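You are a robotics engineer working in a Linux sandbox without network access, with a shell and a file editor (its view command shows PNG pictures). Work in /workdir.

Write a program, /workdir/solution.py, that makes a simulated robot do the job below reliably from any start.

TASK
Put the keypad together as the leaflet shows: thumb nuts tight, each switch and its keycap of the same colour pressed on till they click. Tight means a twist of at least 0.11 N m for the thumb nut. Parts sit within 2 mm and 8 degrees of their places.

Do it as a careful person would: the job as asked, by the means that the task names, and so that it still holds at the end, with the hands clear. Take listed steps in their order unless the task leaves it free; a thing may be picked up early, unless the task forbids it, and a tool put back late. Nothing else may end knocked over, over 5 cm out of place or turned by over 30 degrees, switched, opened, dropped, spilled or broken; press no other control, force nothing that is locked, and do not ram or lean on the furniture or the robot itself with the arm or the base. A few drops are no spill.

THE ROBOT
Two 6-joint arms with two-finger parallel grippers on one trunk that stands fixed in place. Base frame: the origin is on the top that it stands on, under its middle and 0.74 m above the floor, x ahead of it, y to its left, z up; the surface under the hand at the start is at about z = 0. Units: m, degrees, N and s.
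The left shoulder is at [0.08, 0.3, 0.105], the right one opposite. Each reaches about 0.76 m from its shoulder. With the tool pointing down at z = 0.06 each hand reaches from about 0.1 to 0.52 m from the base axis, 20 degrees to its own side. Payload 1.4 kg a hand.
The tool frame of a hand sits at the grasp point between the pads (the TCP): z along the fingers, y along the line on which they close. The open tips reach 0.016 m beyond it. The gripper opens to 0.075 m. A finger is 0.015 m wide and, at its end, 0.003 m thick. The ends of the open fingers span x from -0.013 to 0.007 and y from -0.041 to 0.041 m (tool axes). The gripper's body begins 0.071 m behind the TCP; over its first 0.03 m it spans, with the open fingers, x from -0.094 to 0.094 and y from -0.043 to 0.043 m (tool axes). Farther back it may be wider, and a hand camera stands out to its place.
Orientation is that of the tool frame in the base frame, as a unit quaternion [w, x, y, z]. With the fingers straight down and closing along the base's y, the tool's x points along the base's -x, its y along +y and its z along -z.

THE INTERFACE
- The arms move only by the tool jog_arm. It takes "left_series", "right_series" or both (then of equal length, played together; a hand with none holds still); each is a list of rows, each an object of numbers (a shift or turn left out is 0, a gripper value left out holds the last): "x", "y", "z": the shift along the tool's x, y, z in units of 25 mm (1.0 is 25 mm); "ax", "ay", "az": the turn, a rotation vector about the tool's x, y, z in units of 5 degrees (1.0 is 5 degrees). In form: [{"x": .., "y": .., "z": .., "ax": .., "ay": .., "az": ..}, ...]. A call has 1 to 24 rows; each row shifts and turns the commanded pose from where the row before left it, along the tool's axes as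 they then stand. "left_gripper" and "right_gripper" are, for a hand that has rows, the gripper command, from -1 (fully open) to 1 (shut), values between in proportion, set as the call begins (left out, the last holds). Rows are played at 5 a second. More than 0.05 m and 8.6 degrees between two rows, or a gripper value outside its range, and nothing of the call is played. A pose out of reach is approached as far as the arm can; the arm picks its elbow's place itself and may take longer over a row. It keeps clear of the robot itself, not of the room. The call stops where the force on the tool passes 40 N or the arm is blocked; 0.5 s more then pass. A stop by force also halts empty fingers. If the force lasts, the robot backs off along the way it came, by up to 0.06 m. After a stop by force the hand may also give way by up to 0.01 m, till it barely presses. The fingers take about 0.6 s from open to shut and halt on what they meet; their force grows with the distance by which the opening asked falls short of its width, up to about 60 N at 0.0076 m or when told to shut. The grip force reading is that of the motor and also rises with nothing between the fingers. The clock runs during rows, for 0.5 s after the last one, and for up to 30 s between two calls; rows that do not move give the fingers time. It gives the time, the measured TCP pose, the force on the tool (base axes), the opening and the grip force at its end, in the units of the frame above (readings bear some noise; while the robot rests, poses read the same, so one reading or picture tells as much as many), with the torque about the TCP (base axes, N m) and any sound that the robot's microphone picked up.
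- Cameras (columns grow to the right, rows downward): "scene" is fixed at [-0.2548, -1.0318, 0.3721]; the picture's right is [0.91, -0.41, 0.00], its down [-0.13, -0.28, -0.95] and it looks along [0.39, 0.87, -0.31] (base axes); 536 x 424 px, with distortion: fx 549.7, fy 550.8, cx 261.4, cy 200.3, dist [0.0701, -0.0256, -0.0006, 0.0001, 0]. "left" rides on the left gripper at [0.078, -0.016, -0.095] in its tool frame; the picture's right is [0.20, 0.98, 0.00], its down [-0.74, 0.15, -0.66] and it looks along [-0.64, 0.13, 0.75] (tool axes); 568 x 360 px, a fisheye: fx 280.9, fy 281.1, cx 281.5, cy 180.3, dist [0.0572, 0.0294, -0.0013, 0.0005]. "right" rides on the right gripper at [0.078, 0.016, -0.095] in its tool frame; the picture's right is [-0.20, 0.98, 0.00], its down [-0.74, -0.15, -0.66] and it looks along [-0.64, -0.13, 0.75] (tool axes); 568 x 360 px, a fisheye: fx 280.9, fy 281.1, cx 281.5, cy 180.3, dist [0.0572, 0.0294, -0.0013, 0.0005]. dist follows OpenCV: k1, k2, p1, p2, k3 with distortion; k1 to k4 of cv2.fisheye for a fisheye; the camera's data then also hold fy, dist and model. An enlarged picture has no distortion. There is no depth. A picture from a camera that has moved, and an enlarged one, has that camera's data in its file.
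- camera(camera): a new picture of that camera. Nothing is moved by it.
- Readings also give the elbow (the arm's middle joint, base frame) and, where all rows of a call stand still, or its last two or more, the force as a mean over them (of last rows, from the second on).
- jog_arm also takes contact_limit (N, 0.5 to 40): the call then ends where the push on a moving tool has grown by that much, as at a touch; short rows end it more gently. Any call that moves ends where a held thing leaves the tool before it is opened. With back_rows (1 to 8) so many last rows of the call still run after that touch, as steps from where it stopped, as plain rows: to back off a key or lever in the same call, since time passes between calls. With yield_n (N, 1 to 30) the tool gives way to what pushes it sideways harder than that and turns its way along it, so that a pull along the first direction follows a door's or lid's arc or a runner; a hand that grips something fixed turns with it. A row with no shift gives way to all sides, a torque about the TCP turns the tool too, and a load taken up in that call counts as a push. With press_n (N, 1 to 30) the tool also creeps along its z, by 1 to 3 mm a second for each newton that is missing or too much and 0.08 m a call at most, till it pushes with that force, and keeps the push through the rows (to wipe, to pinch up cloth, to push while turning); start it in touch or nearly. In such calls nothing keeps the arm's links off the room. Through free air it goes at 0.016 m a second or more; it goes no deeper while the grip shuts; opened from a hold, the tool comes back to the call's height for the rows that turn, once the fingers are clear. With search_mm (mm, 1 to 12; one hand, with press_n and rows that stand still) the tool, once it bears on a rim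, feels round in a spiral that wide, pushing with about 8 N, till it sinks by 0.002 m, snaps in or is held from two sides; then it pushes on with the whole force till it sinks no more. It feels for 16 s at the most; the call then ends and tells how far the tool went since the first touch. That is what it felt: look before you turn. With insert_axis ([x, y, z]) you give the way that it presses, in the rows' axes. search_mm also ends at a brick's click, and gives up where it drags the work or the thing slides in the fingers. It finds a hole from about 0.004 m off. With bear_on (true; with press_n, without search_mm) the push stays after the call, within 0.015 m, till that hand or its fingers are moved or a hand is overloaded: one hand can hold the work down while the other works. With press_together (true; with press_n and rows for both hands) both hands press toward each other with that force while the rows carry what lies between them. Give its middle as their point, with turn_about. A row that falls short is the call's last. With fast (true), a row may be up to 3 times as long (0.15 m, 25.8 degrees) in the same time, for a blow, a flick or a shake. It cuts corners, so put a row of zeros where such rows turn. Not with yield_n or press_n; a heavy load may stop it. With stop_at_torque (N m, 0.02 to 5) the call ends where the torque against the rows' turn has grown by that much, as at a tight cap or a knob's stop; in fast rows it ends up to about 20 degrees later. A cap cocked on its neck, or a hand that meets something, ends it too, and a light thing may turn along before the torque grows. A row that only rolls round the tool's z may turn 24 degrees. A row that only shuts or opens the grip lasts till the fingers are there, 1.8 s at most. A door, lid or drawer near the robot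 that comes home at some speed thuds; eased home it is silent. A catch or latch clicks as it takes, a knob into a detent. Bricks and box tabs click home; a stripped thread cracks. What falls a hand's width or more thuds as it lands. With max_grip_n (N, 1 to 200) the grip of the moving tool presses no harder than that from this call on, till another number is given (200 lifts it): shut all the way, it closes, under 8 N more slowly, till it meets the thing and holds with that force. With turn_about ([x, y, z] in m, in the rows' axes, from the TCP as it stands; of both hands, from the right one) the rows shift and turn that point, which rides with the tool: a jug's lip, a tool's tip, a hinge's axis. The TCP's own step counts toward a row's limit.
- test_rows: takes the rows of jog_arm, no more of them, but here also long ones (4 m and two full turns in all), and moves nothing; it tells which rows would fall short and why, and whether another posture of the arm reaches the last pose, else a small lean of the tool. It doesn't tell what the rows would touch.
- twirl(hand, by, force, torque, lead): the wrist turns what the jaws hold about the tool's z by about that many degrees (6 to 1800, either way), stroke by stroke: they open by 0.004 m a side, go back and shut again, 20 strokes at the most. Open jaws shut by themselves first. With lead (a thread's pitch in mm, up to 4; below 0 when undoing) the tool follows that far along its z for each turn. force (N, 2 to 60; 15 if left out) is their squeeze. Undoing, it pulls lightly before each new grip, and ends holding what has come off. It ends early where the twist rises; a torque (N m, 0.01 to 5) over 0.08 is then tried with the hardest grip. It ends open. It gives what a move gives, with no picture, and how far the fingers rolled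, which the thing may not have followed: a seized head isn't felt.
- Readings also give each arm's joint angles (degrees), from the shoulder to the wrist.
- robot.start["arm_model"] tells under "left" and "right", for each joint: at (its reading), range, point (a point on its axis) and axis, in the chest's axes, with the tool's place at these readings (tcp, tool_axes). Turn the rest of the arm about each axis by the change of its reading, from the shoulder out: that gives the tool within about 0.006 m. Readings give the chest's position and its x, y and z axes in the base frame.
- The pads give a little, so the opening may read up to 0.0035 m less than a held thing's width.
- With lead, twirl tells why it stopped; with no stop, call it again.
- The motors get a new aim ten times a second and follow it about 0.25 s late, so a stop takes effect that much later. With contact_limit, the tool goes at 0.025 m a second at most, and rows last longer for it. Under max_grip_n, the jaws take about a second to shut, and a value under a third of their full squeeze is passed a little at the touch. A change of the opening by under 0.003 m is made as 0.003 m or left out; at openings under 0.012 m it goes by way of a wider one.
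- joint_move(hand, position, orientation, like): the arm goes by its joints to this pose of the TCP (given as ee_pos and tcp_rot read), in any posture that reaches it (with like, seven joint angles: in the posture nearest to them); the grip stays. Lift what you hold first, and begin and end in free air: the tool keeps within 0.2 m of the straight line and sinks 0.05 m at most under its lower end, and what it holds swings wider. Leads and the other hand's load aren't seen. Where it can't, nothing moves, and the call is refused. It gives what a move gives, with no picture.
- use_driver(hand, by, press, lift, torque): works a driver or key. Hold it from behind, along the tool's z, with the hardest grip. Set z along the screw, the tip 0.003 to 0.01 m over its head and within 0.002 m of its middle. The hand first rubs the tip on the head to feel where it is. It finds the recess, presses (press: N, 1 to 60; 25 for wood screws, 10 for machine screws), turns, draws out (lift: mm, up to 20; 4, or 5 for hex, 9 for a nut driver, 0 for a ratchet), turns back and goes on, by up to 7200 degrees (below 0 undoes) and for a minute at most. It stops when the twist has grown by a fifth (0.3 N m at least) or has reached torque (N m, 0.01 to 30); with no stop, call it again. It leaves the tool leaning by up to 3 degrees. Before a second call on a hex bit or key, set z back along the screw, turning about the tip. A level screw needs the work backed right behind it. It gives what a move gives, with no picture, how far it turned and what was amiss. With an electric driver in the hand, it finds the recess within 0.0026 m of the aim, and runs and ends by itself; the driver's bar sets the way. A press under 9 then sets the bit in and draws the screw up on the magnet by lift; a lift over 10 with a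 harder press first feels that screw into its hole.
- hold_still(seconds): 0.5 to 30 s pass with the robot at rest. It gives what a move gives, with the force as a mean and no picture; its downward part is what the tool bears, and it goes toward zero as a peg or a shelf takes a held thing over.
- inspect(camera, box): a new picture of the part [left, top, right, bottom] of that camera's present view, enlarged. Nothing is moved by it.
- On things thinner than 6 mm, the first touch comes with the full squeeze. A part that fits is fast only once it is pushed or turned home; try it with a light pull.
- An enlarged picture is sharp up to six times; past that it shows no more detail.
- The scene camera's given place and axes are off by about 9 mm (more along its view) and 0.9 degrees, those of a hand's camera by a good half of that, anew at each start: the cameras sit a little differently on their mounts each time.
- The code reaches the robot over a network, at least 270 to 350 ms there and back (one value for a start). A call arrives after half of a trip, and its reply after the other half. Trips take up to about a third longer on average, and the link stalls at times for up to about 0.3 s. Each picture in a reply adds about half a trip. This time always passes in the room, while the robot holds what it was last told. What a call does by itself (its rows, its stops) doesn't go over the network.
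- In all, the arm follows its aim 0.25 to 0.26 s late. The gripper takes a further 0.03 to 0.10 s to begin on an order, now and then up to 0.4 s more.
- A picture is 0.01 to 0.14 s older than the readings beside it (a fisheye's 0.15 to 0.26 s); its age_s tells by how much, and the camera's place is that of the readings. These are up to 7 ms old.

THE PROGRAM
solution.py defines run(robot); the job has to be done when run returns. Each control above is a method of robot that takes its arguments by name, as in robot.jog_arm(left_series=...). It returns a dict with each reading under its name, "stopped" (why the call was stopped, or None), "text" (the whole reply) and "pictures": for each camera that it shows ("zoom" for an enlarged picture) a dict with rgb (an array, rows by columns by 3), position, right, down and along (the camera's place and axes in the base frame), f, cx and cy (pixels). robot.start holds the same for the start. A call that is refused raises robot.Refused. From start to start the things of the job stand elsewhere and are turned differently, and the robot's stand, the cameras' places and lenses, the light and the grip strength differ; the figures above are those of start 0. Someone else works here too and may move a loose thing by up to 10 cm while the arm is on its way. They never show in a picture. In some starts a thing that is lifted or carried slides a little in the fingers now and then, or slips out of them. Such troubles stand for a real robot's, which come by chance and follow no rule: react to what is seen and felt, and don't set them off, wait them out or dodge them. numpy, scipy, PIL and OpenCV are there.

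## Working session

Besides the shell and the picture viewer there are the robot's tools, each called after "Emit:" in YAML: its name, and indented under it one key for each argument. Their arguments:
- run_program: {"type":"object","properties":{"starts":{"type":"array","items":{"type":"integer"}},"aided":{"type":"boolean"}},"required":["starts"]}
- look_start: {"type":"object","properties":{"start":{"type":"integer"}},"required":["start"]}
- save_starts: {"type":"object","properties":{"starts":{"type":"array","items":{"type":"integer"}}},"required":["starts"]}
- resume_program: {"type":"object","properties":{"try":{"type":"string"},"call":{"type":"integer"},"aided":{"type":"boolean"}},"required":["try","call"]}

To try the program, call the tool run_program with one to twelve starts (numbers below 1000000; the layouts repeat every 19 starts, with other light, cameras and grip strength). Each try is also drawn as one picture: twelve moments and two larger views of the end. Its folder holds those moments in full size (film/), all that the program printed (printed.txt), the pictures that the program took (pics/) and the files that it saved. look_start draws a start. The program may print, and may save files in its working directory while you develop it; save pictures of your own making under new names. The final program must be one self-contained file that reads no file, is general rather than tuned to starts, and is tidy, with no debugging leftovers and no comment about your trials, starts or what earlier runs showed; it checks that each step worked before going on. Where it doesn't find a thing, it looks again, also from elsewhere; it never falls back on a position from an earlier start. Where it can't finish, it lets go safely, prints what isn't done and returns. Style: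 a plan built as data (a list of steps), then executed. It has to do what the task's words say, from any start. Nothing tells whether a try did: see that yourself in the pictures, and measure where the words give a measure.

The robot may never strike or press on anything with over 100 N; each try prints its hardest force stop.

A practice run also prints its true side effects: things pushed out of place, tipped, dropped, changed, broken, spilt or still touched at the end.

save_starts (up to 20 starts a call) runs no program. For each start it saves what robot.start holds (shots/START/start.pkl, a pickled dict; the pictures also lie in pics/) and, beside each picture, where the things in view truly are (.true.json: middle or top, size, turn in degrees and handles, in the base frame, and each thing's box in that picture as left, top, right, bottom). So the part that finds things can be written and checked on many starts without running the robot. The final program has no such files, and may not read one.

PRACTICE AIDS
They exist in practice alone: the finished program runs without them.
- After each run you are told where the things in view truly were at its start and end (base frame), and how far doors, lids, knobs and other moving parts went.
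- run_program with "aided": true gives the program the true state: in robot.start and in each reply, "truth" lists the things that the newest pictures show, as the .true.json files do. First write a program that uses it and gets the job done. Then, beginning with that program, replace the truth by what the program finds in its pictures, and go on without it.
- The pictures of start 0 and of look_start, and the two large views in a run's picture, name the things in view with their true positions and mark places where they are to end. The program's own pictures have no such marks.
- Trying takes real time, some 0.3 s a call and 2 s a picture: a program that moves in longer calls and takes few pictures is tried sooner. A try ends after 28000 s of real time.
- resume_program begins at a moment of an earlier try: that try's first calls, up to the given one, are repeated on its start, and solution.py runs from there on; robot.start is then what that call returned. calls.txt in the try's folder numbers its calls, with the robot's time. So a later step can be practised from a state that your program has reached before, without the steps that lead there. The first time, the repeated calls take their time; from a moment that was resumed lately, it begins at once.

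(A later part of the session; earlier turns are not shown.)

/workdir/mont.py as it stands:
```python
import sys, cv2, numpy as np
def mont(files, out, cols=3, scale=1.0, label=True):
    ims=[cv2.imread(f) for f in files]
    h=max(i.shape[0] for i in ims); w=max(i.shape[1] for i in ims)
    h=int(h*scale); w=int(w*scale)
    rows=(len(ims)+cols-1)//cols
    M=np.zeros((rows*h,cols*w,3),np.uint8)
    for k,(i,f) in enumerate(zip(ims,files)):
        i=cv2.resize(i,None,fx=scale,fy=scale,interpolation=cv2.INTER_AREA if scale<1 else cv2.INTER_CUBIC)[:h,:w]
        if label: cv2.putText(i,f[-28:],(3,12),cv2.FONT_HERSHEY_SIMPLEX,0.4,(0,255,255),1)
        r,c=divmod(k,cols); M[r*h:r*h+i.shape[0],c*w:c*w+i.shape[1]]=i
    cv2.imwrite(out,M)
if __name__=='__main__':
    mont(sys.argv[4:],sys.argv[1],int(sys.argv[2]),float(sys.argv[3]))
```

View /workdir/v/a.png

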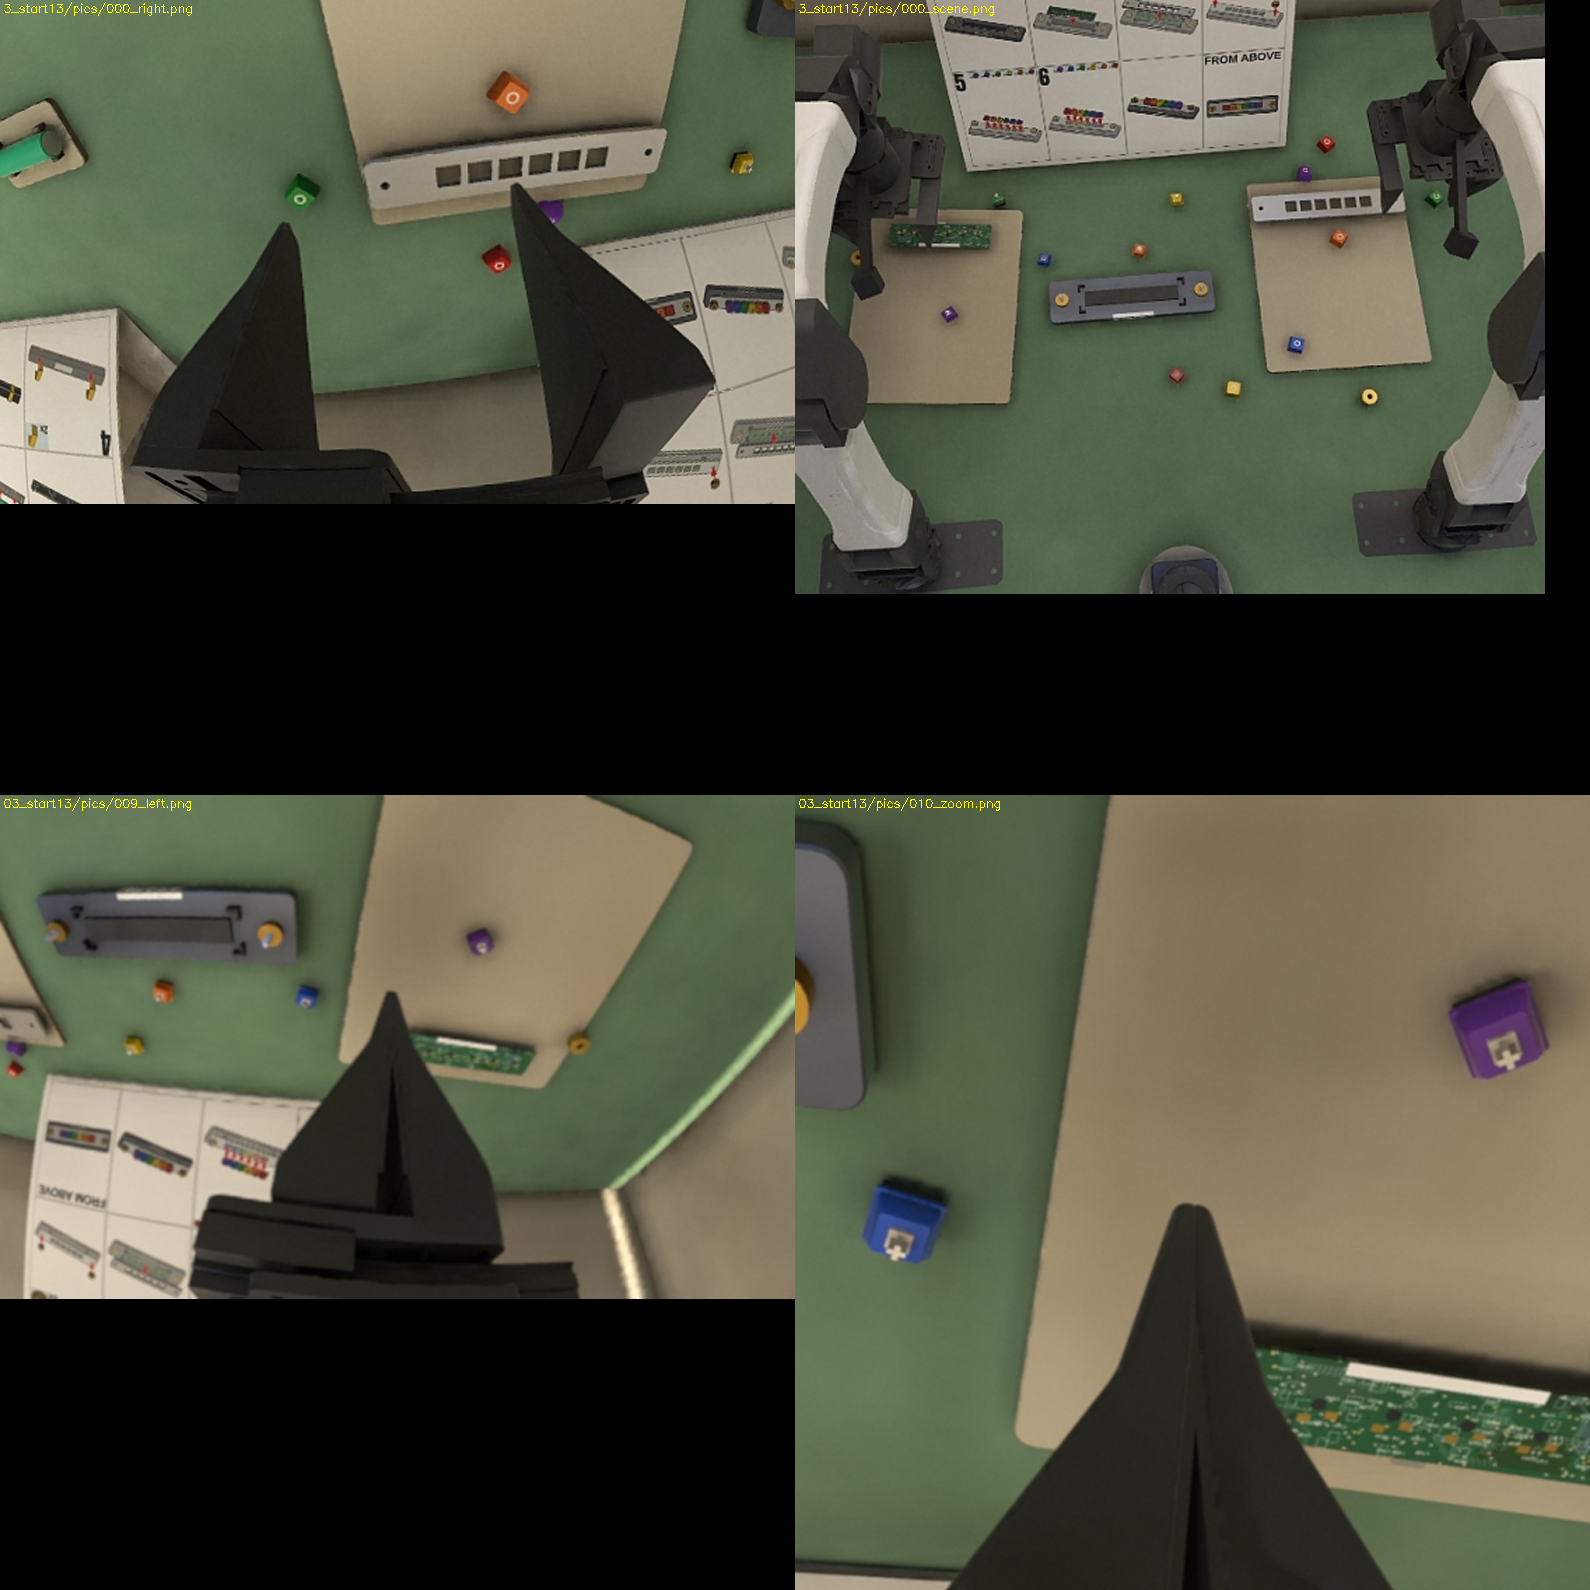

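```bash
cd /workdir; cat > kin.py <<'EOF'
import numpy as np, pickle
from scipy.spatial.transform import Rotation as Rot
def rv(v): return Rot.from_rotvec(v).as_matrix()
class Chain:
    def __init__(s, m, chest):
        use=[i for i,a in enumerate(m['axis']) if np.linalg.norm(a)>0.5]
        s.use=use
        s.at=np.radians(np.array(m['at'])[use]); s.rng=np.radians(np.array(m['range'])[use])
        s.pt=np.array(m['point'])[use]+chest; s.ax=np.array(m['axis'])[use]; s.ax/=np.linalg.norm(s.ax,axis=1)[:,None]
        s.tcp=np.array(m['tcp'])+chest
        U,_,V=np.linalg.svd(np.array(m['tool_axes']).T); s.R=U@V
    def fk(s,q,jac=False):
        R=np.eye(3); t=np.zeros(3); A=[];P=[]
        for i in range(6):
            a=R@s.ax[i]; p=R@s.pt[i]+t; A.append(a);P.append(p)
            D=rv(a*(q[i]-s.at[i])); R=D@R; t=D@(t-p)+p
        p=R@s.tcp+t; Rt=R@s.R
        if not jac: return p,Rt
        A=np.array(A);P=np.array(P)
        return p,Rt,np.vstack([np.cross(A,p-P).T,A.T]),P
    def ik(s,p,R,q0,n=60):
        q=np.array(q0,float)
        for _ in range(n):
            pp,RR,J,_=s.fk(q,True)
            e=np.r_[p-pp,0.3*Rot.from_matrix(R@RR.T).as_rotvec()]
            if np.abs(e).max()<1e-6: return q,True
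            J[3:]*=0.3
            d=np.linalg.solve(J.T@J+1e-5*np.eye(6),J.T@e); d*=min(1,0.4/np.abs(d).max())
            q=np.clip(q+d,s.rng[:,0],s.rng[:,1])
        return q,False
if __name__=='__main__':
    d=pickle.load(open('shots/0/start.pkl','rb'))
    c=Chain(d['arm_model']['left'],np.array(d['chest position']))
    print(c.fk(np.radians([0,0,0,0,90,0]),True)[3].round(4), c.fk(np.radians([0,0,0,0,90,0])))
    print(c.fk(np.radians([0,0,90,90,90,0]),True)[3].round(4), c.fk(np.radians([0,0,90,90,90,0])))
    D=np.diag([-1,1,-1.])
    for tilt in (-20,-10,0,10,20,30,45,60):
        R=rv([0,-np.radians(tilt),0])@D
        print('tilt',tilt,R[:,2].round(2))
        for z in (0.015,0.04,0.07,0.1,0.13,0.16,0.2,0.25):
            ok=[]; q=c.at
            for r in np.arange(0.04,0.75,0.01):
                q1,g=c.ik(np.array([0.06+r,0.3,z]),R,c.at,25)
                if g: ok.append(r)
            print('  z',z,(round(min(ok),2),round(max(ok),2)) if ok else None,end='')
        print()
EOF
python3 kin.py
cat > solution.py <<'EOF'
import cv2, numpy as np, time, os, sys, pickle
def run(robot):
    log=[]
    def do(name, **k):
        r=getattr(robot,name)(**k)
        log.append((name,k,r))
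        if 'left_ee_pos' in r: print(name,str(k)[:70],r['t'],r['left_ee_pos'],r['left_tcp_rot'],r['left_joint angles'],r['left_ft_force'],r['stopped'])
        return r
    do('joint_move',hand='left',position=[0.33,0.2,0.08],orientation=[0,0,1,0])
    do('hold_still',seconds=1)
    for ax in 'xyz':
        for sgn,n in ((1,8),(-1,16),(1,8)):
            for i in range(n):
                do('jog_arm',left_series=[{ax:sgn*0.04}])
    for ax in ('ax','ay','az'):
        for sgn,n in ((1,4),(-1,8),(1,4)):
            for i in range(n):
                do('jog_arm',left_series=[{ax:sgn*0.1}])
    pickle.dump(log,open('log.pkl','wb'))
EOF
```

```text
[[ 0.06    0.3     0.0642]
 [ 0.08    0.3     0.1051]
 [ 0.08    0.3     0.3691]
 [ 0.0199  0.3     0.6142]
 [-0.0196  0.3     0.6881]
 [ 0.02    0.3     0.7235]] (array([0.06393947, 0.30003754, 0.85443701]), array([[ 9.99999997e-01, -3.63706092e-05,  6.07612323e-05],
       [ 3.63648988e-05,  9.99999995e-01,  9.39798281e-05],
       [-6.07646501e-05, -9.39776183e-05,  9.99999994e-01]]))
[[0.06   0.3    0.0642]
 [0.08   0.3    0.1051]
 [0.08   0.3    0.3691]
 [0.325  0.3    0.4291]
 [0.3645 0.3    0.3551]
 [0.3249 0.3    0.3198]] (array([0.28100187, 0.30005049, 0.18883876]), array([[-9.99999995e-01, -8.29259129e-05, -6.07724433e-05],
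       [-8.29316236e-05,  9.99999992e-01,  9.39725788e-05],
       [ 6.07646501e-05,  9.39776183e-05, -9.99999994e-01]]))
tilt -20 [-0.34  0.   -0.94]
  z 0.015 (np.float64(0.04), np.float64(0.35))  z 0.04 (np.float64(0.04), np.float64(0.33))  z 0.07 (np.float64(0.04), np.float64(0.3))  z 0.1 (np.float64(0.05), np.float64(0.25))  z 0.13 None  z 0.16 None  z 0.2 None  z 0.25 None
tilt -10 [-0.17  0.   -0.98]
  z 0.015 (np.float64(0.04), np.float64(0.41))  z 0.04 (np.float64(0.04), np.float64(0.4))  z 0.07 (np.float64(0.04), np.float64(0.37))  z 0.1 (np.float64(0.04), np.float64(0.33))  z 0.13 (np.float64(0.1), np.float64(0.28))  z 0.16 None  z 0.2 None  z 0.25 None
tilt 0 [ 0.  0. -1.]
  z 0.015 (np.float64(0.04), np.float64(0.46))  z 0.04 (np.float64(0.04), np.float64(0.45))  z 0.07 (np.float64(0.04), np.float64(0.43))  z 0.1 (np.float64(0.04), np.float64(0.41))  z 0.13 (np.float64(0.07), np.float64(0.37))  z 0.16 (np.float64(0.13), np.float64(0.32))  z 0.2 None  z 0.25 None
tilt 10 [ 0.17  0.   -0.98]
  z 0.015 (np.float64(0.04), np.float64(0.51))  z 0.04 (np.float64(0.04), np.float64(0.5))  z 0.07 (np.float64(0.04), np.float64(0.49))  z 0.1 (np.float64(0.04), np.float64(0.47))  z 0.13 (np.float64(0.06), np.float64(0.44))  z 0.16 (np.float64(0.09), np.float64(0.41))  z 0.2 (np.float64(0.16), np.float64(0.34))  z 0.25 None
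tilt 20 [ 0.34  0.   -0.94]
  z 0.015 (np.float64(0.04), np.float64(0.55))  z 0.04 (np.float64(0.04), np.float64(0.54))  z 0.07 (np.float64(0.04), np.float64(0.53))  z 0.1 (np.float64(0.04), np.float64(0.52))  z 0.13 (np.float64(0.05), np.float64(0.5))  z 0.16 (np.float64(0.07), np.float64(0.48))  z 0.2 (np.float64(0.11), np.float64(0.44))  z 0.25 (np.float64(0.2), np.float64(0.35))
tilt 30 [ 0.5   0.   -0.87]
  z 0.015 (np.float64(0.06), np.float64(0.59))  z 0.04 (np.float64(0.04), np.float64(0.59))  z 0.07 (np.float64(0.04), np.float64(0.58))  z 0.1 (np.float64(0.04), np.float64(0.56))  z 0.13 (np.float64(0.05), np.float64(0.55))  z 0.16 (np.float64(0.06), np.float64(0.53))  z 0.2 (np.float64(0.08), np.float64(0.5))  z 0.25 (np.float64(0.13), np.float64(0.45))
tilt 45 [ 0.71  0.   -0.71]
  z 0.015 (np.float64(0.13), np.float64(0.66))  z 0.04 (np.float64(0.12), np.float64(0.65))  z 0.07 (np.float64(0.1), np.float64(0.64))  z 0.1 (np.float64(0.07), np.float64(0.63))  z 0.13 (np.float64(0.04), np.float64(0.62))  z 0.16 (np.float64(0.04), np.float64(0.6))  z 0.2 (np.float64(0.05), np.float64(0.58))  z 0.25 (np.float64(0.08), np.float64(0.54))
tilt 60 [ 0.87  0.   -0.5 ]
  z 0.015 (np.float64(0.26), np.float64(0.71))  z 0.04 (np.float64(0.19), np.float64(0.71))  z 0.07 (np.float64(0.17), np.float64(0.7))  z 0.1 (np.float64(0.15), np.float64(0.69))  z 0.13 (np.float64(0.13), np.float64(0.68))  z 0.16 (np.float64(0.1), np.float64(0.67))  z 0.2 (np.float64(0.04), np.float64(0.65))  z 0.25 (np.float64(0.04), np.float64(0.62))
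```

Emit:
run_program:
  starts: [13]

```text
start 13: the program ran to its end; ended at 149 s after 146 calls; force stops 0; side effects: none; picture: runs/004_start13/film.png
truly, at the start (base frame, m): keypad case middle [0.347, 0.037, 0.015], turned -89.0 degrees; circuit board middle [0.444, 0.273, 0.013], turned -95.0 degrees; switch plate middle [0.45, -0.22, 0.016], turned -90.0 degrees; thumb nut middle [0.418, 0.372, 0.012], turned 93.0 degrees; thumb nut middle [0.202, -0.237, 0.006], turned 29.0 degrees; red switch middle [0.244, -0.011, 0.008], turned -43.0 degrees; orange switch middle [0.408, 0.024, 0.008], turned -18.0 degrees; yellow switch middle [0.476, -0.028, 0.008], turned 92.0 degrees; green switch middle [0.489, 0.201, 0.008], turned 20.0 degrees; blue switch middle [0.404, 0.145, 0.008], turned -105.0 degrees; purple switch middle [0.339, 0.262, 0.014], turned -147.0 degrees; red keycap middle [0.542, -0.232, 0.006], turned -55.0 degrees; orange keycap middle [0.405, -0.229, 0.012], turned 142.0 degrees; yellow keycap middle [0.223, -0.077, 0.006], turned 167.0 degrees; green keycap middle [0.454, -0.361, 0.006], turned -50.0 degrees; blue keycap middle [0.271, -0.158, 0.012], turned 162.0 degrees
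truly, at the end (base frame, m): keypad case middle [0.347, 0.037, 0.015], turned -89.0 degrees; circuit board middle [0.444, 0.273, 0.013], turned -95.0 degrees; switch plate middle [0.45, -0.22, 0.016], turned -90.0 degrees; thumb nut middle [0.418, 0.372, 0.012], turned 93.0 degrees; thumb nut middle [0.202, -0.237, 0.006], turned 29.0 degrees; red switch middle [0.244, -0.011, 0.008], turned -43.0 degrees; orange switch middle [0.408, 0.024, 0.008], turned -18.0 degrees; yellow switch middle [0.476, -0.028, 0.008], turned 92.0 degrees; green switch middle [0.489, 0.201, 0.008], turned 20.0 degrees; blue switch middle [0.404, 0.145, 0.008], turned -105.0 degrees; purple switch middle [0.339, 0.262, 0.014], turned -147.0 degrees; red keycap middle [0.542, -0.232, 0.006], turned -55.0 degrees; orange keycap middle [0.405, -0.229, 0.012], turned 142.0 degrees; yellow keycap middle [0.223, -0.077, 0.006], turned 167.0 degrees; green keycap middle [0.454, -0.361, 0.006], turned -50.0 degrees; blue keycap middle [0.271, -0.158, 0.012], turned 162.0 degrees
002] [17.8, 13.4, 0.0, 99.8, 66.9, 90.2, 17.3] [-1.7, 0.6, -0.7] None
jog_arm {'left_series': [{'az': 0.1}]} 135.1 [0.3302, 0.2004, 0.0804] [0.0, 0.008, 1.0, 0.002] [17.8, 13.4, 0.0, 99.8, 66.9, 90.2, 17.0] [-0.4, 0.1, -0.2] None
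jog_arm {'left_series': [{'az': 0.1}]} 136.1 [0.3301, 0.2005, 0.0804] [0.0, 0.01, 1.0, 0.002] [17.9, 13.4, 0.0, 99.8, 66.9, 90.2, 16.7] [0.5, 0.1, -1.1] None
jog_arm {'left_series': [{'az': 0.1}]} 137.1 [0.3299, 0.2002, 0.0804] [0.0, 0.016, 1.0, 0.002] [18.0, 13.4, 0.0, 99.8, 66.9, 90.2, 16.2] [0.8, -1.0, 0.1] None
jog_arm {'left_series': [{'az': -0.1}]} 138.1 [0.3301, 0.2006, 0.0805] [0.0, 0.013, 1.0, 0.002] [17.9, 13.3, 0.0, 99.8, 66.9, 90.2, 16.4] [0.0, -0.4, 0.1] None
jog_arm {'left_series': [{'az': -0.1}]} 139.2 [0.3302, 0.1997, 0.0802] [0.001, 0.009, 1.0, 0.002] [17.9, 13.4, 0.0, 99.8, 66.8, 90.2, 16.9] [0.1, 0.1, 0.4] None
jog_arm {'left_series': [{'az': -0.1}]} 140.2 [0.3303, 0.1998, 0.0802] [0.001, 0.005, 1.0, 0.002] [17.9, 13.4, 0.0, 99.8, 66.8, 90.2, 17.2] [-0.3, -0.4, -0.5] None
jog_arm {'left_series': [{'az': -0.1}]} 141.2 [0.3304, 0.1998, 0.0802] [0.001, 0.003, 1.0, 0.002] [17.8, 13.4, 0.0, 99.8, 66.8, 90.2, 17.5] [0.0, -0.2, 0.6] None
jog_arm {'left_series': [{'az': -0.1}]} 142.2 [0.3306, 0.1999, 0.0802] [0.001, -0.003, 1.0, 0.002] [17.7, 13.4, 0.0, 99.8, 66.8, 90.2, 18.0] [-0.2, -1.4, 0.8] None
jog_arm {'left_series': [{'az': -0.1}]} 143.2 [0.3307, 0.1999, 0.0803] [0.001, -0.005, 1.0, 0.002] [17.7, 13.3, 0.0, 99.8, 66.8, 90.2, 18.3] [0.0, 0.1, 0.6] None
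jog_arm {'left_series': [{'az': -0.1}]} 144.2 [0.3303, 0.1998, 0.0799] [0.001, -0.01, 1.0, 0.002] [17.6, 13.3, 0.0, 99.9, 66.8, 90.2, 18.8] [0.7, -0.2, 0.3] None
jog_arm {'left_series': [{'az': -0.1}]} 145.3 [0.3303, 0.1994, 0.0799] [0.0, -0.014, 1.0, 0.002] [17.6, 13.4, 0.0, 99.9, 66.8, 90.2, 19.2] [0.0, 0.5, -1.0] None
jog_arm {'left_series': [{'az': 0.1}]} 146.3 [0.3294, 0.2, 0.0794] [-0.001, -0.013, 1.0, 0.002] [17.6, 13.3, 0.0, 100.1, 66.7, 90.2, 19.1] [3.3, -1.8, -0.4] None
jog_arm {'left_series': [{'az': 0.1}]} 147.3 [0.3289, 0.1996, 0.0794] [-0.002, -0.009, 1.0, 0.003] [17.8, 13.4, 0.0, 100.1, 66.9, 90.2, 18.8] [-1.1, -1.2, -1.4] None
jog_arm {'left_series': [{'az': 0.1}]} 148.3 [0.3293, 0.1995, 0.0795] [-0.003, -0.005, 1.0, -0.001] [17.6, 13.3, 0.0, 100.1, 66.8, 89.8, 18.2] [0.4, -1.5, 0.4] None
jog_arm {'left_series': [{'az': 0.1}]} 149.3 [0.3302, 0.1992, 0.0793] [0.001, -0.003, 1.0, -0.002] [17.7, 13.3, 0.0, 100.1, 66.5, 89.9, 18.0] [0.5, -0.8, 0.8] None
```

```bash
cd /workdir; python3 - <<'EOF'
import pickle,numpy as np
log=pickle.load(open('runs/004_start13/log.pkl','rb'))
c=np.array([0.33,0.2,0.08])
for n,k,r in log[:98]:
    if n=='jog_arm':
        row=k['left_series'][0]; c=c+0.025*np.array([-row.get('x',0),row.get('y',0),-row.get('z',0)])
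    print(((c-[0.33,0.2,0.08])*1e3).round(0),'err',((np.array(r['left_ee_pos'])-c)*1e3).round(1), end=' | ' if True else '\n')
    if log.index((n,k,r))%3==2: print()
EOF
```

```text
[0. 0. 0.] err [ 2.4 -1.  -0.6] | [0. 0. 0.] err [ 2.2 -0.7 -0.7] | [-1.  0.  0.] err [ 1.7  0.2 -0.6] | 
[-2.  0.  0.] err [ 1.3 -0.5 -0.6] | [-3.  0.  0.] err [ 0.9 -0.1 -1.1] | [-4.  0.  0.] err [ 1.8  0.  -0.7] | 
[-5.  0.  0.] err [ 0.7 -0.2 -0.6] | [-6.  0.  0.] err [ 1.7 -0.2 -0.6] | [-7.  0.  0.] err [ 1.4  0.3 -0.3] | 
[-8.  0.  0.] err [ 0.8  0.7 -0.9] | [-7.  0.  0.] err [-0.6  0.2 -0.7] | [-6.  0.  0.] err [-1.1  0.6 -0.5] | 
[-5.  0.  0.] err [-0.8 -0.6 -0.6] | [-4.  0.  0.] err [-0.2 -0.2 -0.4] | [-3.  0.  0.] err [ 0.2 -0.1  0.8] | 
[-2.  0.  0.] err [ 0.7 -1.   0.9] | [-1.  0.  0.] err [-0.1 -0.7  0.4] | [0. 0. 0.] err [-0.7  0.1  0. ] | 
[1. 0. 0.] err [-1.1 -0.4 -0.7] | [2. 0. 0.] err [-1.   0.  -0.8] | [3. 0. 0.] err [-0.6 -0.5 -0.4] | 
[4. 0. 0.] err [-0.4 -1.  -0.2] | [5. 0. 0.] err [-0.8 -1.3 -1.1] | [6. 0. 0.] err [-1.1 -1.2 -0.9] | 
[7. 0. 0.] err [-0.8 -0.7 -0.7] | [8. 0. 0.] err [-0.1 -0.9 -0.1] | [7. 0. 0.] err [ 0.8 -1.2 -0.2] | 
[6. 0. 0.] err [ 0.9 -1.2 -0.5] | [5. 0. 0.] err [ 0.9 -1.1 -0.2] | [4. 0. 0.] err [ 0.7 -0.6 -1. ] | 
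[3. 0. 0.] err [-0.6 -0.8 -2. ] | [2. 0. 0.] err [-0.3 -0.2 -1.6] | [1. 0. 0.] err [-0.2 -0.3 -1.4] | 
[0. 0. 0.] err [ 0.5 -0.4 -1.2] | [0. 1. 0.] err [ 0.5 -0.7 -1.2] | [0. 2. 0.] err [ 1.  -0.8 -1.4] | 
[0. 3. 0.] err [ 1.2 -1.  -0.9] | [0. 4. 0.] err [ 1.4 -1.7 -1. ] | [0. 5. 0.] err [ 0.7 -1.4 -0.9] | 
[0. 6. 0.] err [ 0.  -2.2 -0.3] | [0. 7. 0.] err [ 0.4 -1.6 -0.8] | [0. 8. 0.] err [ 0.5 -2.1 -0.8] | 
[0. 7. 0.] err [ 0.3 -1.8 -0.8] | [0. 6. 0.] err [-0.1 -1.6 -0.8] | [0. 5. 0.] err [ 0.  -0.4 -0.8] | 
[0. 4. 0.] err [ 0.1 -0.1 -0.8] | [0. 3. 0.] err [-0.1 -0.3 -0.8] | [0. 2. 0.] err [-0.2  0.4 -0.8] | 
[0. 1. 0.] err [-0.6  0.7 -0.5] | [0. 0. 0.] err [-0.7  1.  -0.7] | [ 0. -1.  0.] err [-0.8  1.3 -0.7] | 
[ 0. -2.  0.] err [-0.2  0.8  0. ] | [ 0. -3.  0.] err [-0.7  0.  -1. ] | [ 0. -4.  0.] err [-0.8  0.6 -1. ] | 
[ 0. -5.  0.] err [-1.1  1.  -1. ] | [ 0. -6.  0.] err [-1.1  0.1 -0.6] | [ 0. -7.  0.] err [-0.7  0.6 -0.1] | 
[ 0. -8.  0.] err [-0.7 -0.6  0.2] | [ 0. -7.  0.] err [-0.5 -1.1  0.3] | [ 0. -6.  0.] err [-0.1 -1.4  0.2] | 
[ 0. -5.  0.] err [-0.2 -1.8  0.3] | [ 0. -4.  0.] err [ 0.3 -1.3  0. ] | [ 0. -3.  0.] err [ 0.2 -2.   0.1] | 
[ 0. -2.  0.] err [ 0.7 -2.4  0.3] | [ 0. -1.  0.] err [ 0.2 -2.  -0.6] | [0. 0. 0.] err [ 0.4 -1.8 -0.6] | 
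[ 0.  0. -1.] err [ 0.4 -2.   0.4] | [ 0.  0. -2.] err [-0.9 -2.1 -0.1] | [ 0.  0. -3.] err [-1.1 -1.8 -0.4] | 
[ 0.  0. -4.] err [-1.8 -1.6 -1.1] | [ 0.  0. -5.] err [-1.8 -1.2 -0.6] | [ 0.  0. -6.] err [-1.  -1.6 -0.4] | 
[ 0.  0. -7.] err [-1.  -1.6  0.6] | [ 0.  0. -8.] err [-0.7 -1.7  1.4] | [ 0.  0. -7.] err [-0.7 -1.7  0.4] | 
[ 0.  0. -6.] err [-1.2 -1.6 -0.4] | [ 0.  0. -5.] err [-1.6 -0.8 -1. ] | [ 0.  0. -4.] err [-1.3 -0.5 -2. ] | 
[ 0.  0. -3.] err [-1.3 -0.7 -1.8] | [ 0.  0. -2.] err [-1.3 -0.7 -1.9] | [ 0.  0. -1.] err [-1.2 -1.4 -1.5] | 
[0. 0. 0.] err [-1.  -0.8 -1.9] | [0. 0. 1.] err [-0.8 -0.9 -1.6] | [0. 0. 2.] err [-0.6 -1.6 -1. ] | 
[0. 0. 3.] err [-0.3 -1.2 -1.7] | [0. 0. 4.] err [-0.4 -0.7 -2.8] | [0. 0. 5.] err [-1.  -0.9 -2.8] | 
[0. 0. 6.] err [-1.  -0.8 -2.8] | [0. 0. 7.] err [-1.1 -0.5 -2.4] | [0. 0. 8.] err [-1.1 -0.5 -2.6] | 
[0. 0. 7.] err [-1.1 -0.5 -1.6] | [0. 0. 6.] err [-0.4 -0.7 -0.8] | [0. 0. 5.] err [-0.6 -1.   0.2] | 
[0. 0. 4.] err [ 0.  -1.2  1. ] | [0. 0. 3.] err [-0.3 -0.8  0.6] | [0. 0. 2.] err [-0.7 -1.4  0.2] | 
[0. 0. 1.] err [-0.7 -1.4  1.2] | [0. 0. 0.] err [-1.6 -0.9  1.1] | 
```

```bash
cd /workdir; cat runs/003_start13/pics/009_left.json; echo; cat runs/003_start13/pics/010_zoom.json; echo; python3 - <<'EOF'
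import pickle,numpy as np
from scipy.spatial.transform import Rotation as Rot
for s in (0,1,2,3,4,5):
    d=pickle.load(open(f'shots/{s}/start.pkl','rb'))
    for h in ('left','right'):
        p=d['pictures'][h]; q=d[h+'_tcp_rot']; R=Rot.from_quat(q[1:]+q[:1]).as_matrix()
        print(s,h,(R.T@(p['position']-d[h+'_ee_pos'])).round(4),(R.T@np.array([p['right'],p['down'],p['along']]).T).T.round(3).tolist(),p['f'],p['fy'],p['cx'],p['cy'],p['dist'],p['rgb'].shape)
EOF
```

```text
{"position": [0.2252, 0.1837, 0.2452], "right": [-0.1993, 0.98, -0.0049], "down": [0.7392, 0.1536, 0.6557], "along": [0.6433, 0.1271, -0.755], "f": 280.9, "cx": 281.5, "cy": 180.3, "fy": 281.1, "dist": [0.0572, 0.0294, -0.0013, 0.0005], "model": "fisheye", "age_s": 0.224}
{"position": [0.2252, 0.1837, 0.2452], "right": [-0.1993, 0.98, -0.0048], "down": [0.7392, 0.1536, 0.6557], "along": [0.6433, 0.1271, -0.755], "f": 941.0, "cx": 289.5, "cy": 428.0, "age_s": 0.212}
0 left [ 0.0781 -0.0171 -0.0949] [[0.203, 0.979, -0.001], [-0.738, 0.152, -0.658], [-0.644, 0.135, 0.753]] 280.9 281.1 281.5 180.3 [ 0.0572  0.0294 -0.0013  0.0005] (360, 568, 3)
0 right [ 0.078   0.0168 -0.095 ] [[-0.202, 0.979, -0.001], [-0.738, -0.153, -0.657], [-0.643, -0.132, 0.754]] 280.9 281.1 281.5 180.3 [ 0.0572  0.0294 -0.0013  0.0005] (360, 568, 3)
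1 left [ 0.0779 -0.0177 -0.0952] [[0.203, 0.979, -0.001], [-0.739, 0.153, -0.656], [-0.642, 0.134, 0.755]] 280.9 281.1 281.5 180.3 [ 0.0572  0.0294 -0.0013  0.0005] (360, 568, 3)
1 right [ 0.0776  0.0172 -0.0948] [[-0.202, 0.979, 0.002], [-0.739, -0.151, -0.656], [-0.642, -0.134, 0.755]] 280.9 281.1 281.5 180.3 [ 0.0572  0.0294 -0.0013  0.0005] (360, 568, 3)
2 left [ 0.0761 -0.0156 -0.0956] [[0.204, 0.979, -0.0], [-0.738, 0.153, -0.657], [-0.643, 0.134, 0.754]] 280.9 281.1 281.5 180.3 [ 0.0572  0.0294 -0.0013  0.0005] (360, 568, 3)
2 right [ 0.0789  0.016  -0.0953] [[-0.202, 0.979, -0.0], [-0.738, -0.152, -0.658], [-0.644, -0.133, 0.753]] 280.9 281.1 281.5 180.3 [ 0.0572  0.0294 -0.0013  0.0005] (360, 568, 3)
3 left [ 0.0768 -0.0151 -0.0954] [[0.203, 0.979, 0.001], [-0.738, 0.153, -0.657], [-0.643, 0.133, 0.754]] 280.9 281.1 281.5 180.3 [ 0.0572  0.0294 -0.0013  0.0005] (360, 568, 3)
3 right [ 0.0785  0.0156 -0.0949] [[-0.205, 0.979, -0.0], [-0.738, -0.154, -0.657], [-0.644, -0.135, 0.753]] 280.9 281.1 281.5 180.3 [ 0.0572  0.0294 -0.0013  0.0005] (360, 568, 3)
4 left [ 0.0779 -0.0173 -0.0955] [[0.201, 0.98, -0.0], [-0.738, 0.151, -0.657], [-0.643, 0.133, 0.754]] 280.9 281.1 281.5 180.3 [ 0.0572  0.0294 -0.0013  0.0005] (360, 568, 3)
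4 right [ 0.0779  0.0171 -0.0945] [[-0.205, 0.979, 0.001], [-0.738, -0.154, -0.657], [-0.643, -0.135, 0.754]] 280.9 281.1 281.5 180.3 [ 0.0572  0.0294 -0.0013  0.0005] (360, 568, 3)
5 left [ 0.0793 -0.0169 -0.0955] [[0.203, 0.979, -0.001], [-0.739, 0.153, -0.657], [-0.643, 0.134, 0.754]] 280.9 281.1 281.5 180.3 [ 0.0572  0.0294 -0.0013  0.0005] (360, 568, 3)
5 right [ 0.0771  0.0162 -0.0948] [[-0.201, 0.98, 0.001], [-0.739, -0.151, -0.657], [-0.644, -0.132, 0.754]] 280.9 281.1 281.5 180.3 [ 0.0572  0.0294 -0.0013  0.0005] (360, 568, 3)
```

```bash
cd /workdir; cat > dev.py <<'EOF'
import numpy as np, cv2, pickle, sys
sys.path.insert(0,'/workdir')
from kin import Chain, rv, Rot
DOWN=np.diag([-1,1,-1.])
def Rz(d): return rv([0,0,np.radians(d)])
def Ry(d): return rv([0,np.radians(d),0])
def q2R(q): return Rot.from_quat(list(q[1:])+[q[0]]).as_matrix()
def R2q(R):
    q=Rot.from_matrix(R).as_quat(); return [float(q[3])]+[float(x) for x in q[:3]]
def project(pic,P):
    P=np.atleast_2d(P)-pic['position']
    x,y,z=P@pic['right'],P@pic['down'],P@pic['along']
    if pic.get('model')=='fisheye':
        r=np.hypot(x,y)+1e-12; th=np.arctan2(r,z); k=pic['dist']
        d=th*(1+k[0]*th**2+k[1]*th**4+k[2]*th**6+k[3]*th**8)/r
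        return np.c_[pic['f']*x*d+pic['cx'],pic['fy']*y*d+pic['cy']]
    return np.c_[pic['f']*x/z+pic['cx'],pic.get('fy',pic['f'])*y/z+pic['cy']]
class Bot:
    def __init__(s,robot):
        s.r=robot; s.last=robot.start; s.log=[]; s.pics=[]
        s.cmd={h:s.pose(h) for h in ('left','right')}
        s.base={h:dict(robot.start['pictures'][h]) for h in ('left','right')} if 'pictures' in robot.start and 'left' in robot.start['pictures'] else None
        s.mount={}
        for h in ('left','right'):
            p,R=s.pose(h); b=s.base[h]
            s.mount[h]=(R.T@(b['position']-p),R.T@np.array([b['right'],b['down'],b['along']]).T)
    def pose(s,h): return np.array(s.last[h+'_ee_pos']),q2R(s.last[h+'_tcp_rot'])
    def do(s,name,**k):
        r=getattr(s.r,name)(**k)
        if 'left_ee_pos' in r: s.last=r
        s.log.append((name,k,{a:b for a,b in r.items() if a!='pictures'}))
        return r
    def jm(s,h,p,R):
        r=s.do('joint_move',hand=h,position=[float(x) for x in p],orientation=R2q(R)); s.cmd[h]=(np.array(p,float),R); return r
    def to(s,h,p,R=None,step=0.03,still=0,**k):
        p0,R0=s.cmd[h]; p=np.array(p,float); R=R0 if R is None else R
        w=Rot.from_matrix(R0.T@R).as_rotvec()
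        n=int(max(1,np.ceil(np.linalg.norm(p-p0)/step),np.ceil(np.degrees(np.linalg.norm(w))/8)))
        rows=[]
        for i in range(n):
            d=(R0@rv(w*i/n)).T@(p-p0)/n/0.025; a=np.degrees(w)/n/5
            rows.append(dict(x=d[0],y=d[1],z=d[2],ax=a[0],ay=a[1],az=a[2]))
        rows+=[{'z':0}]*still
        for i in range(0,len(rows),24):
            r=s.do('jog_arm',**{h+'_series':[{a:float(b) for a,b in x.items()} for x in rows[i:i+24]]},**k)
        s.cmd[h]=(p,R)
        if r['stopped']: print('STOPPED',r['stopped'])
        return r
    def grip(s,h,w,**k):
        return s.do('jog_arm',**{h+'_series':[{'z':0}],h+'_gripper':float(np.clip(1-2*w/0.075,-1,1))},**k)
    def cam(s,h):
        p,R=s.pose(h); c=dict(s.base[h]); t,M=s.mount[h]; A=R@M
        c.update(position=p+R@t,right=A[:,0],down=A[:,1],along=A[:,2]); return c
    def zoom(s,h,P,half,tag=''):
        u=project(s.cam(h),P)[0]
        u=np.clip(u,[half,half],[568-half,360-half])
        r=s.do('inspect',camera=h,box=[int(u[0]-half),int(u[1]-half),int(u[0]+half),int(u[1]+half)])
        pic=r['pictures']['zoom']; pic.update(tag=tag,hand=h,tcp=s.pose(h),q=s.last[h+'_joint angles'],width=s.last[h+'_grip_width'],truth=r.get('truth')); s.pics.append(pic); return pic
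    def full(s,h,tag=''):
        r=s.do('camera',camera=h)
        pic=r['pictures'][h]; pic.update(tag=tag,hand=h,truth=r.get('truth'))
        if h!='scene': pic.update(tcp=s.pose(h),q=s.last[h+'_joint angles'],width=s.last[h+'_grip_width'])
        s.pics.append(pic); return pic
    def save(s):
        pickle.dump((s.log,s.pics),open('log.pkl','wb'))
    def show(s,h,msg=''):
        r=s.last
        print(msg,r['t'],r[h+'_ee_pos'],r[h+'_tcp_rot'],r[h+'_joint angles'],'F',r[h+'_ft_force'],'w',r[h+'_grip_width'],r[h+'_gripper_force'],r['stopped'],{k:v for k,v in r.items() if not k.startswith(('left_','right_','chest','left joints','right joints')) and k not in('text','t','stopped','pictures','truth')})
EOF
cat > solution.py <<'EOF'
import sys; sys.path.insert(0,'/workdir')
from dev import *
def run(robot):
    b=Bot(robot); h='left'
    def views(name,P,yaws,half,z=0.05,tilts=(0,)):
        P=np.array(P)
        az=np.degrees(np.arctan2(P[1]-0.3,P[0]-0.06))
        for y in yaws:
          for t in tilts:
            R=Rz(az+y)@Ry(-t)@DOWN
            # put the thing on the ray through a point between the fingers
            c=np.array([0.078,-0.016,-0.095]); d=np.array([0.012,0,0.016])-c; d/=np.linalg.norm(d)
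            dw=R@d; cw=R@c
            k=(z+cw[2]-P[2])/-dw[2]
            p=P-k*dw-cw
            try:
                b.to(h,[*b.cmd[h][0][:2],0.08]); b.to(h,[p[0],p[1],0.08],R); b.to(h,p,R)
                b.show(h,name); b.zoom(h,P,half,name)
            except robot.Refused as e: print(e)
    b.jm(h,[0.3,0.25,0.1],DOWN)
    for w in (0.075,0.05,0.025,0.0):
        b.grip(h,w); p,R=b.pose(h)
        b.show(h,'fing')
        if w>0.03:
            b.zoom(h,p+R@[0,w/2,0.012],47,'fing'); b.zoom(h,p+R@[0,-w/2,0.012],47,'fing')
        else: b.zoom(h,p+R@[0,0,0.012],47,'fing')
    b.grip(h,0.075)
    views('switch',[0.339,0.262,0.014],(-60,0,60),47,z=0.04)
    views('switch',[0.339,0.262,0.014],(0,),47,z=0.04,tilts=(20,))
    views('board',[0.444,0.273,0.013],(0,-80,80),130,z=0.06)
    views('nut',[0.418,0.372,0.012],(0,),47,z=0.04,tilts=(0,20))
    views('case',[0.347,0.037,0.015],(0,-50,50),170,z=0.07)
    views('case_end',[0.347,0.11,0.015],(0,-50,50,100),80,z=0.05)
    views('case_end',[0.347,0.11,0.015],(0,),80,z=0.05,tilts=(20,))
    b.to(h,[0.3,0.25,0.1],DOWN)
    h='right'
    b.jm(h,[0.3,-0.25,0.1],DOWN)
    def views(name,P,yaws,half,z=0.05,tilts=(0,)):
        P=np.array(P)
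        az=np.degrees(np.arctan2(P[1]+0.3,P[0]-0.06))
        for y in yaws:
          for t in tilts:
            R=Rz(az+y)@Ry(-t)@DOWN
            c=np.array([0.078,0.016,-0.095]); d=np.array([0.012,0,0.016])-c; d/=np.linalg.norm(d)
            dw=R@d; cw=R@c
            k=(z+cw[2]-P[2])/-dw[2]
            p=P-k*dw-cw
            try:
                b.to(h,[*b.cmd[h][0][:2],0.08]); b.to(h,[p[0],p[1],0.08],R); b.to(h,p,R)
                b.show(h,name); b.zoom(h,P,half,name)
            except robot.Refused as e: print(e)
    views('cap',[0.271,-0.158,0.012],(-60,0,60),47,z=0.04)
    views('cap',[0.271,-0.158,0.012],(0,),47,z=0.04,tilts=(20,))
    views('plate',[0.45,-0.22,0.016],(0,-80,80),160,z=0.06)
    views('plate',[0.45,-0.26,0.016],(0,),100,z=0.05,tilts=(20,))
    b.save()
EOF
```

```text
(no output)
```

Emit:
run_program:
  starts: [13]

```text
start 13: the program ran to its end; ended at 149 s after 114 calls; force stops 0; side effects: none; picture: runs/005_start13/film.png
truly, at the start (base frame, m): keypad case middle [0.347, 0.037, 0.015], turned -89.0 degrees; circuit board middle [0.444, 0.273, 0.013], turned -95.0 degrees; switch plate middle [0.45, -0.22, 0.016], turned -90.0 degrees; thumb nut middle [0.418, 0.372, 0.012], turned 93.0 degrees; thumb nut middle [0.202, -0.237, 0.006], turned 29.0 degrees; red switch middle [0.244, -0.011, 0.008], turned -43.0 degrees; orange switch middle [0.408, 0.024, 0.008], turned -18.0 degrees; yellow switch middle [0.476, -0.028, 0.008], turned 92.0 degrees; green switch middle [0.489, 0.201, 0.008], turned 20.0 degrees; blue switch middle [0.404, 0.145, 0.008], turned -105.0 degrees; purple switch middle [0.339, 0.262, 0.014], turned -147.0 degrees; red keycap middle [0.542, -0.232, 0.006], turned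 -55.0 degrees; orange keycap middle [0.405, -0.229, 0.012], turned 142.0 degrees; yellow keycap middle [0.223, -0.077, 0.006], turned 167.0 degrees; green keycap middle [0.454, -0.361, 0.006], turned -50.0 degrees; blue keycap middle [0.271, -0.158, 0.012], turned 162.0 degrees
truly, at the end (base frame, m): keypad case middle [0.347, 0.037, 0.015], turned -89.0 degrees; circuit board middle [0.444, 0.273, 0.013], turned -95.0 degrees; switch plate middle [0.45, -0.22, 0.016], turned -90.0 degrees; thumb nut middle [0.418, 0.372, 0.012], turned 93.0 degrees; thumb nut middle [0.202, -0.237, 0.006], turned 29.0 degrees; red switch middle [0.244, -0.011, 0.008], turned -43.0 degrees; orange switch middle [0.408, 0.024, 0.008], turned -18.0 degrees; yellow switch middle [0.476, -0.028, 0.008], turned 92.0 degrees; green switch middle [0.489, 0.201, 0.008], turned 20.0 degrees; blue switch middle [0.404, 0.145, 0.008], turned -105.0 degrees; purple switch middle [0.339, 0.262, 0.014], turned -147.0 degrees; red keycap middle [0.542, -0.232, 0.006], turned -55.0 degrees; orange keycap middle [0.405, -0.229, 0.012], turned 142.0 degrees; yellow keycap middle [0.223, -0.077, 0.006], turned 167.0 degrees; green keycap middle [0.454, -0.361, 0.006], turned -50.0 degrees; blue keycap middle [0.271, -0.158, 0.012], turned 162.0 degrees
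 None {}
nut 58.2 [0.414, 0.3699, 0.0421] [0.176, -0.096, 0.979, 0.017] [-11.2, 12.9, 0.0, 109.3, 37.4, 90.0, 0.1] F [0.7, 0.1, 1.7] w 0.075 0.1 None {}
case 64.1 [0.3361, 0.0415, 0.0734] [0.004, 0.361, 0.933, 0.0] [43.1, 34.3, 0.0, 71.6, 73.7, 90.1, 0.7] F [1.1, -0.5, 1.3] w 0.075 0.1 None {}
case 68.9 [0.3418, 0.0475, 0.072] [-0.001, 0.722, 0.692, 0.0] [46.7, 31.2, 0.0, 76.8, 72.1, 90.0, -45.7] F [4.6, -4.7, 2.2] w 0.075 0.0 None {}
case 74.9 [0.3364, 0.0287, 0.071] [0.001, -0.063, 0.998, 0.0] [39.7, 33.1, 0.0, 74.1, 72.8, 90.1, 46.9] F [-2.2, 1.6, 0.2] w 0.075 0.0 None {}
case_end 79.4 [0.3479, 0.1055, 0.0498] [0.0, 0.289, 0.957, 0.001] [34.0, 27.9, 0.0, 86.8, 65.3, 90.1, 0.4] F [1.6, -0.9, 1.0] w 0.075 0.1 None {}
case_end 84.2 [0.344, 0.1093, 0.0501] [0.002, 0.665, 0.747, 0.0] [39.0, 23.4, 0.0, 93.3, 62.9, 90.0, -44.3] F [3.8, -2.9, 0.5] w 0.075 0.0 None {}
case_end 90.1 [0.3503, 0.1065, 0.0521] [0.002, -0.141, 0.99, 0.0] [28.7, 24.9, 0.0, 90.7, 64.3, 90.2, 44.9] F [0.1, -0.2, 0.7] w 0.075 0.1 None {}
case_end 95.0 [0.3501, 0.1089, 0.0526] [0.002, -0.547, 0.837, -0.003] [26.1, 17.0, 0.0, 101.6, 61.0, 90.0, 92.4] F [2.2, -0.8, 0.9] w 0.075 0.2 None {}
case_end 101.0 [0.3336, 0.1127, 0.0524] [0.169, 0.285, 0.942, -0.049] [34.6, 6.2, 0.0, 114.8, 38.7, 90.5, 0.8] F [0.8, -0.4, 0.9] w 0.075 0.1 None {}
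cap 108.5 [0.2777, -0.1575, 0.0419] [0.0, 0.225, 0.974, 0.002] [25.5, 5.9, 0.0, 117.7, 56.2, 89.8, 51.5] F [0.8, 0.6, 0.4] w 0.075 0.1 None {}
cap 113.8 [0.2755, -0.1543, 0.0418] [0.002, -0.288, 0.958, 0.002] [33.9, 9.8, 0.0, 113.2, 56.8, 89.9, 0.4] F [-0.4, -0.5, 0.7] w 0.075 0.0 None {}
cap 119.2 [0.2675, -0.1531, 0.0416] [-0.003, 0.731, -0.683, 0.001] [43.0, 4.6, 0.0, 119.1, 55.9, 90.0, -50.9] F [0.5, -0.7, 2.3] w 0.075 0.0 None {}
cap 124.7 [0.2654, -0.1592, 0.0418] [0.168, -0.288, 0.941, 0.055] [34.3, -11.3, 0.0, 133.9, 37.1, 89.8, 0.3] F [-0.1, -0.1, 2.9] w 0.075 0.1 None {}
plate 129.7 [0.4476, -0.2163, 0.0627] [0.004, -0.104, 0.995, 0.0] [12.2, 39.1, 0.0, 66.2, 74.3, 90.0, 0.3] F [1.9, 0.3, 1.8] w 0.075 0.0 None {}
plate 135.2 [0.4512, -0.213, 0.0601] [0.0, 0.561, 0.828, 0.001] [6.5, 31.8, 0.0, 78.5, 69.6, 90.0, 74.7] F [2.1, -0.3, 0.4] w 0.075 0.0 None {}
plate 142.7 [0.4473, -0.2264, 0.0627] [-0.002, 0.716, -0.698, 0.001] [16.9, 30.0, 0.0, 80.8, 68.9, 90.0, -74.5] F [-2.3, -0.1, 0.7] w 0.075 0.0 None {}
plate 148.2 [0.4392, -0.2577, 0.052] [0.173, -0.053, 0.983, 0.009] [6.4, 17.0, 0.0, 101.7, 41.4, 90.1, 0.2] F [1.5, -0.1, 1.1] w 0.075 0.0 None {}
```

```bash
cd /workdir; F=($(ls runs/005_start13/pics/*zoom.png)); echo ${#F[@]}; python3 mont.py v/a.png 3 0.95 ${F[@]:0:6} ${F[@]:10:3}; python3 mont.py v/b.png 3 1 ${F[@]:6:4} ${F[@]:13:2} ${F[@]:23:3}; python3 mont.py v/c.png 3 1 ${F[@]:15:8} ${F[@]:26:5}
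```

```text
31
```

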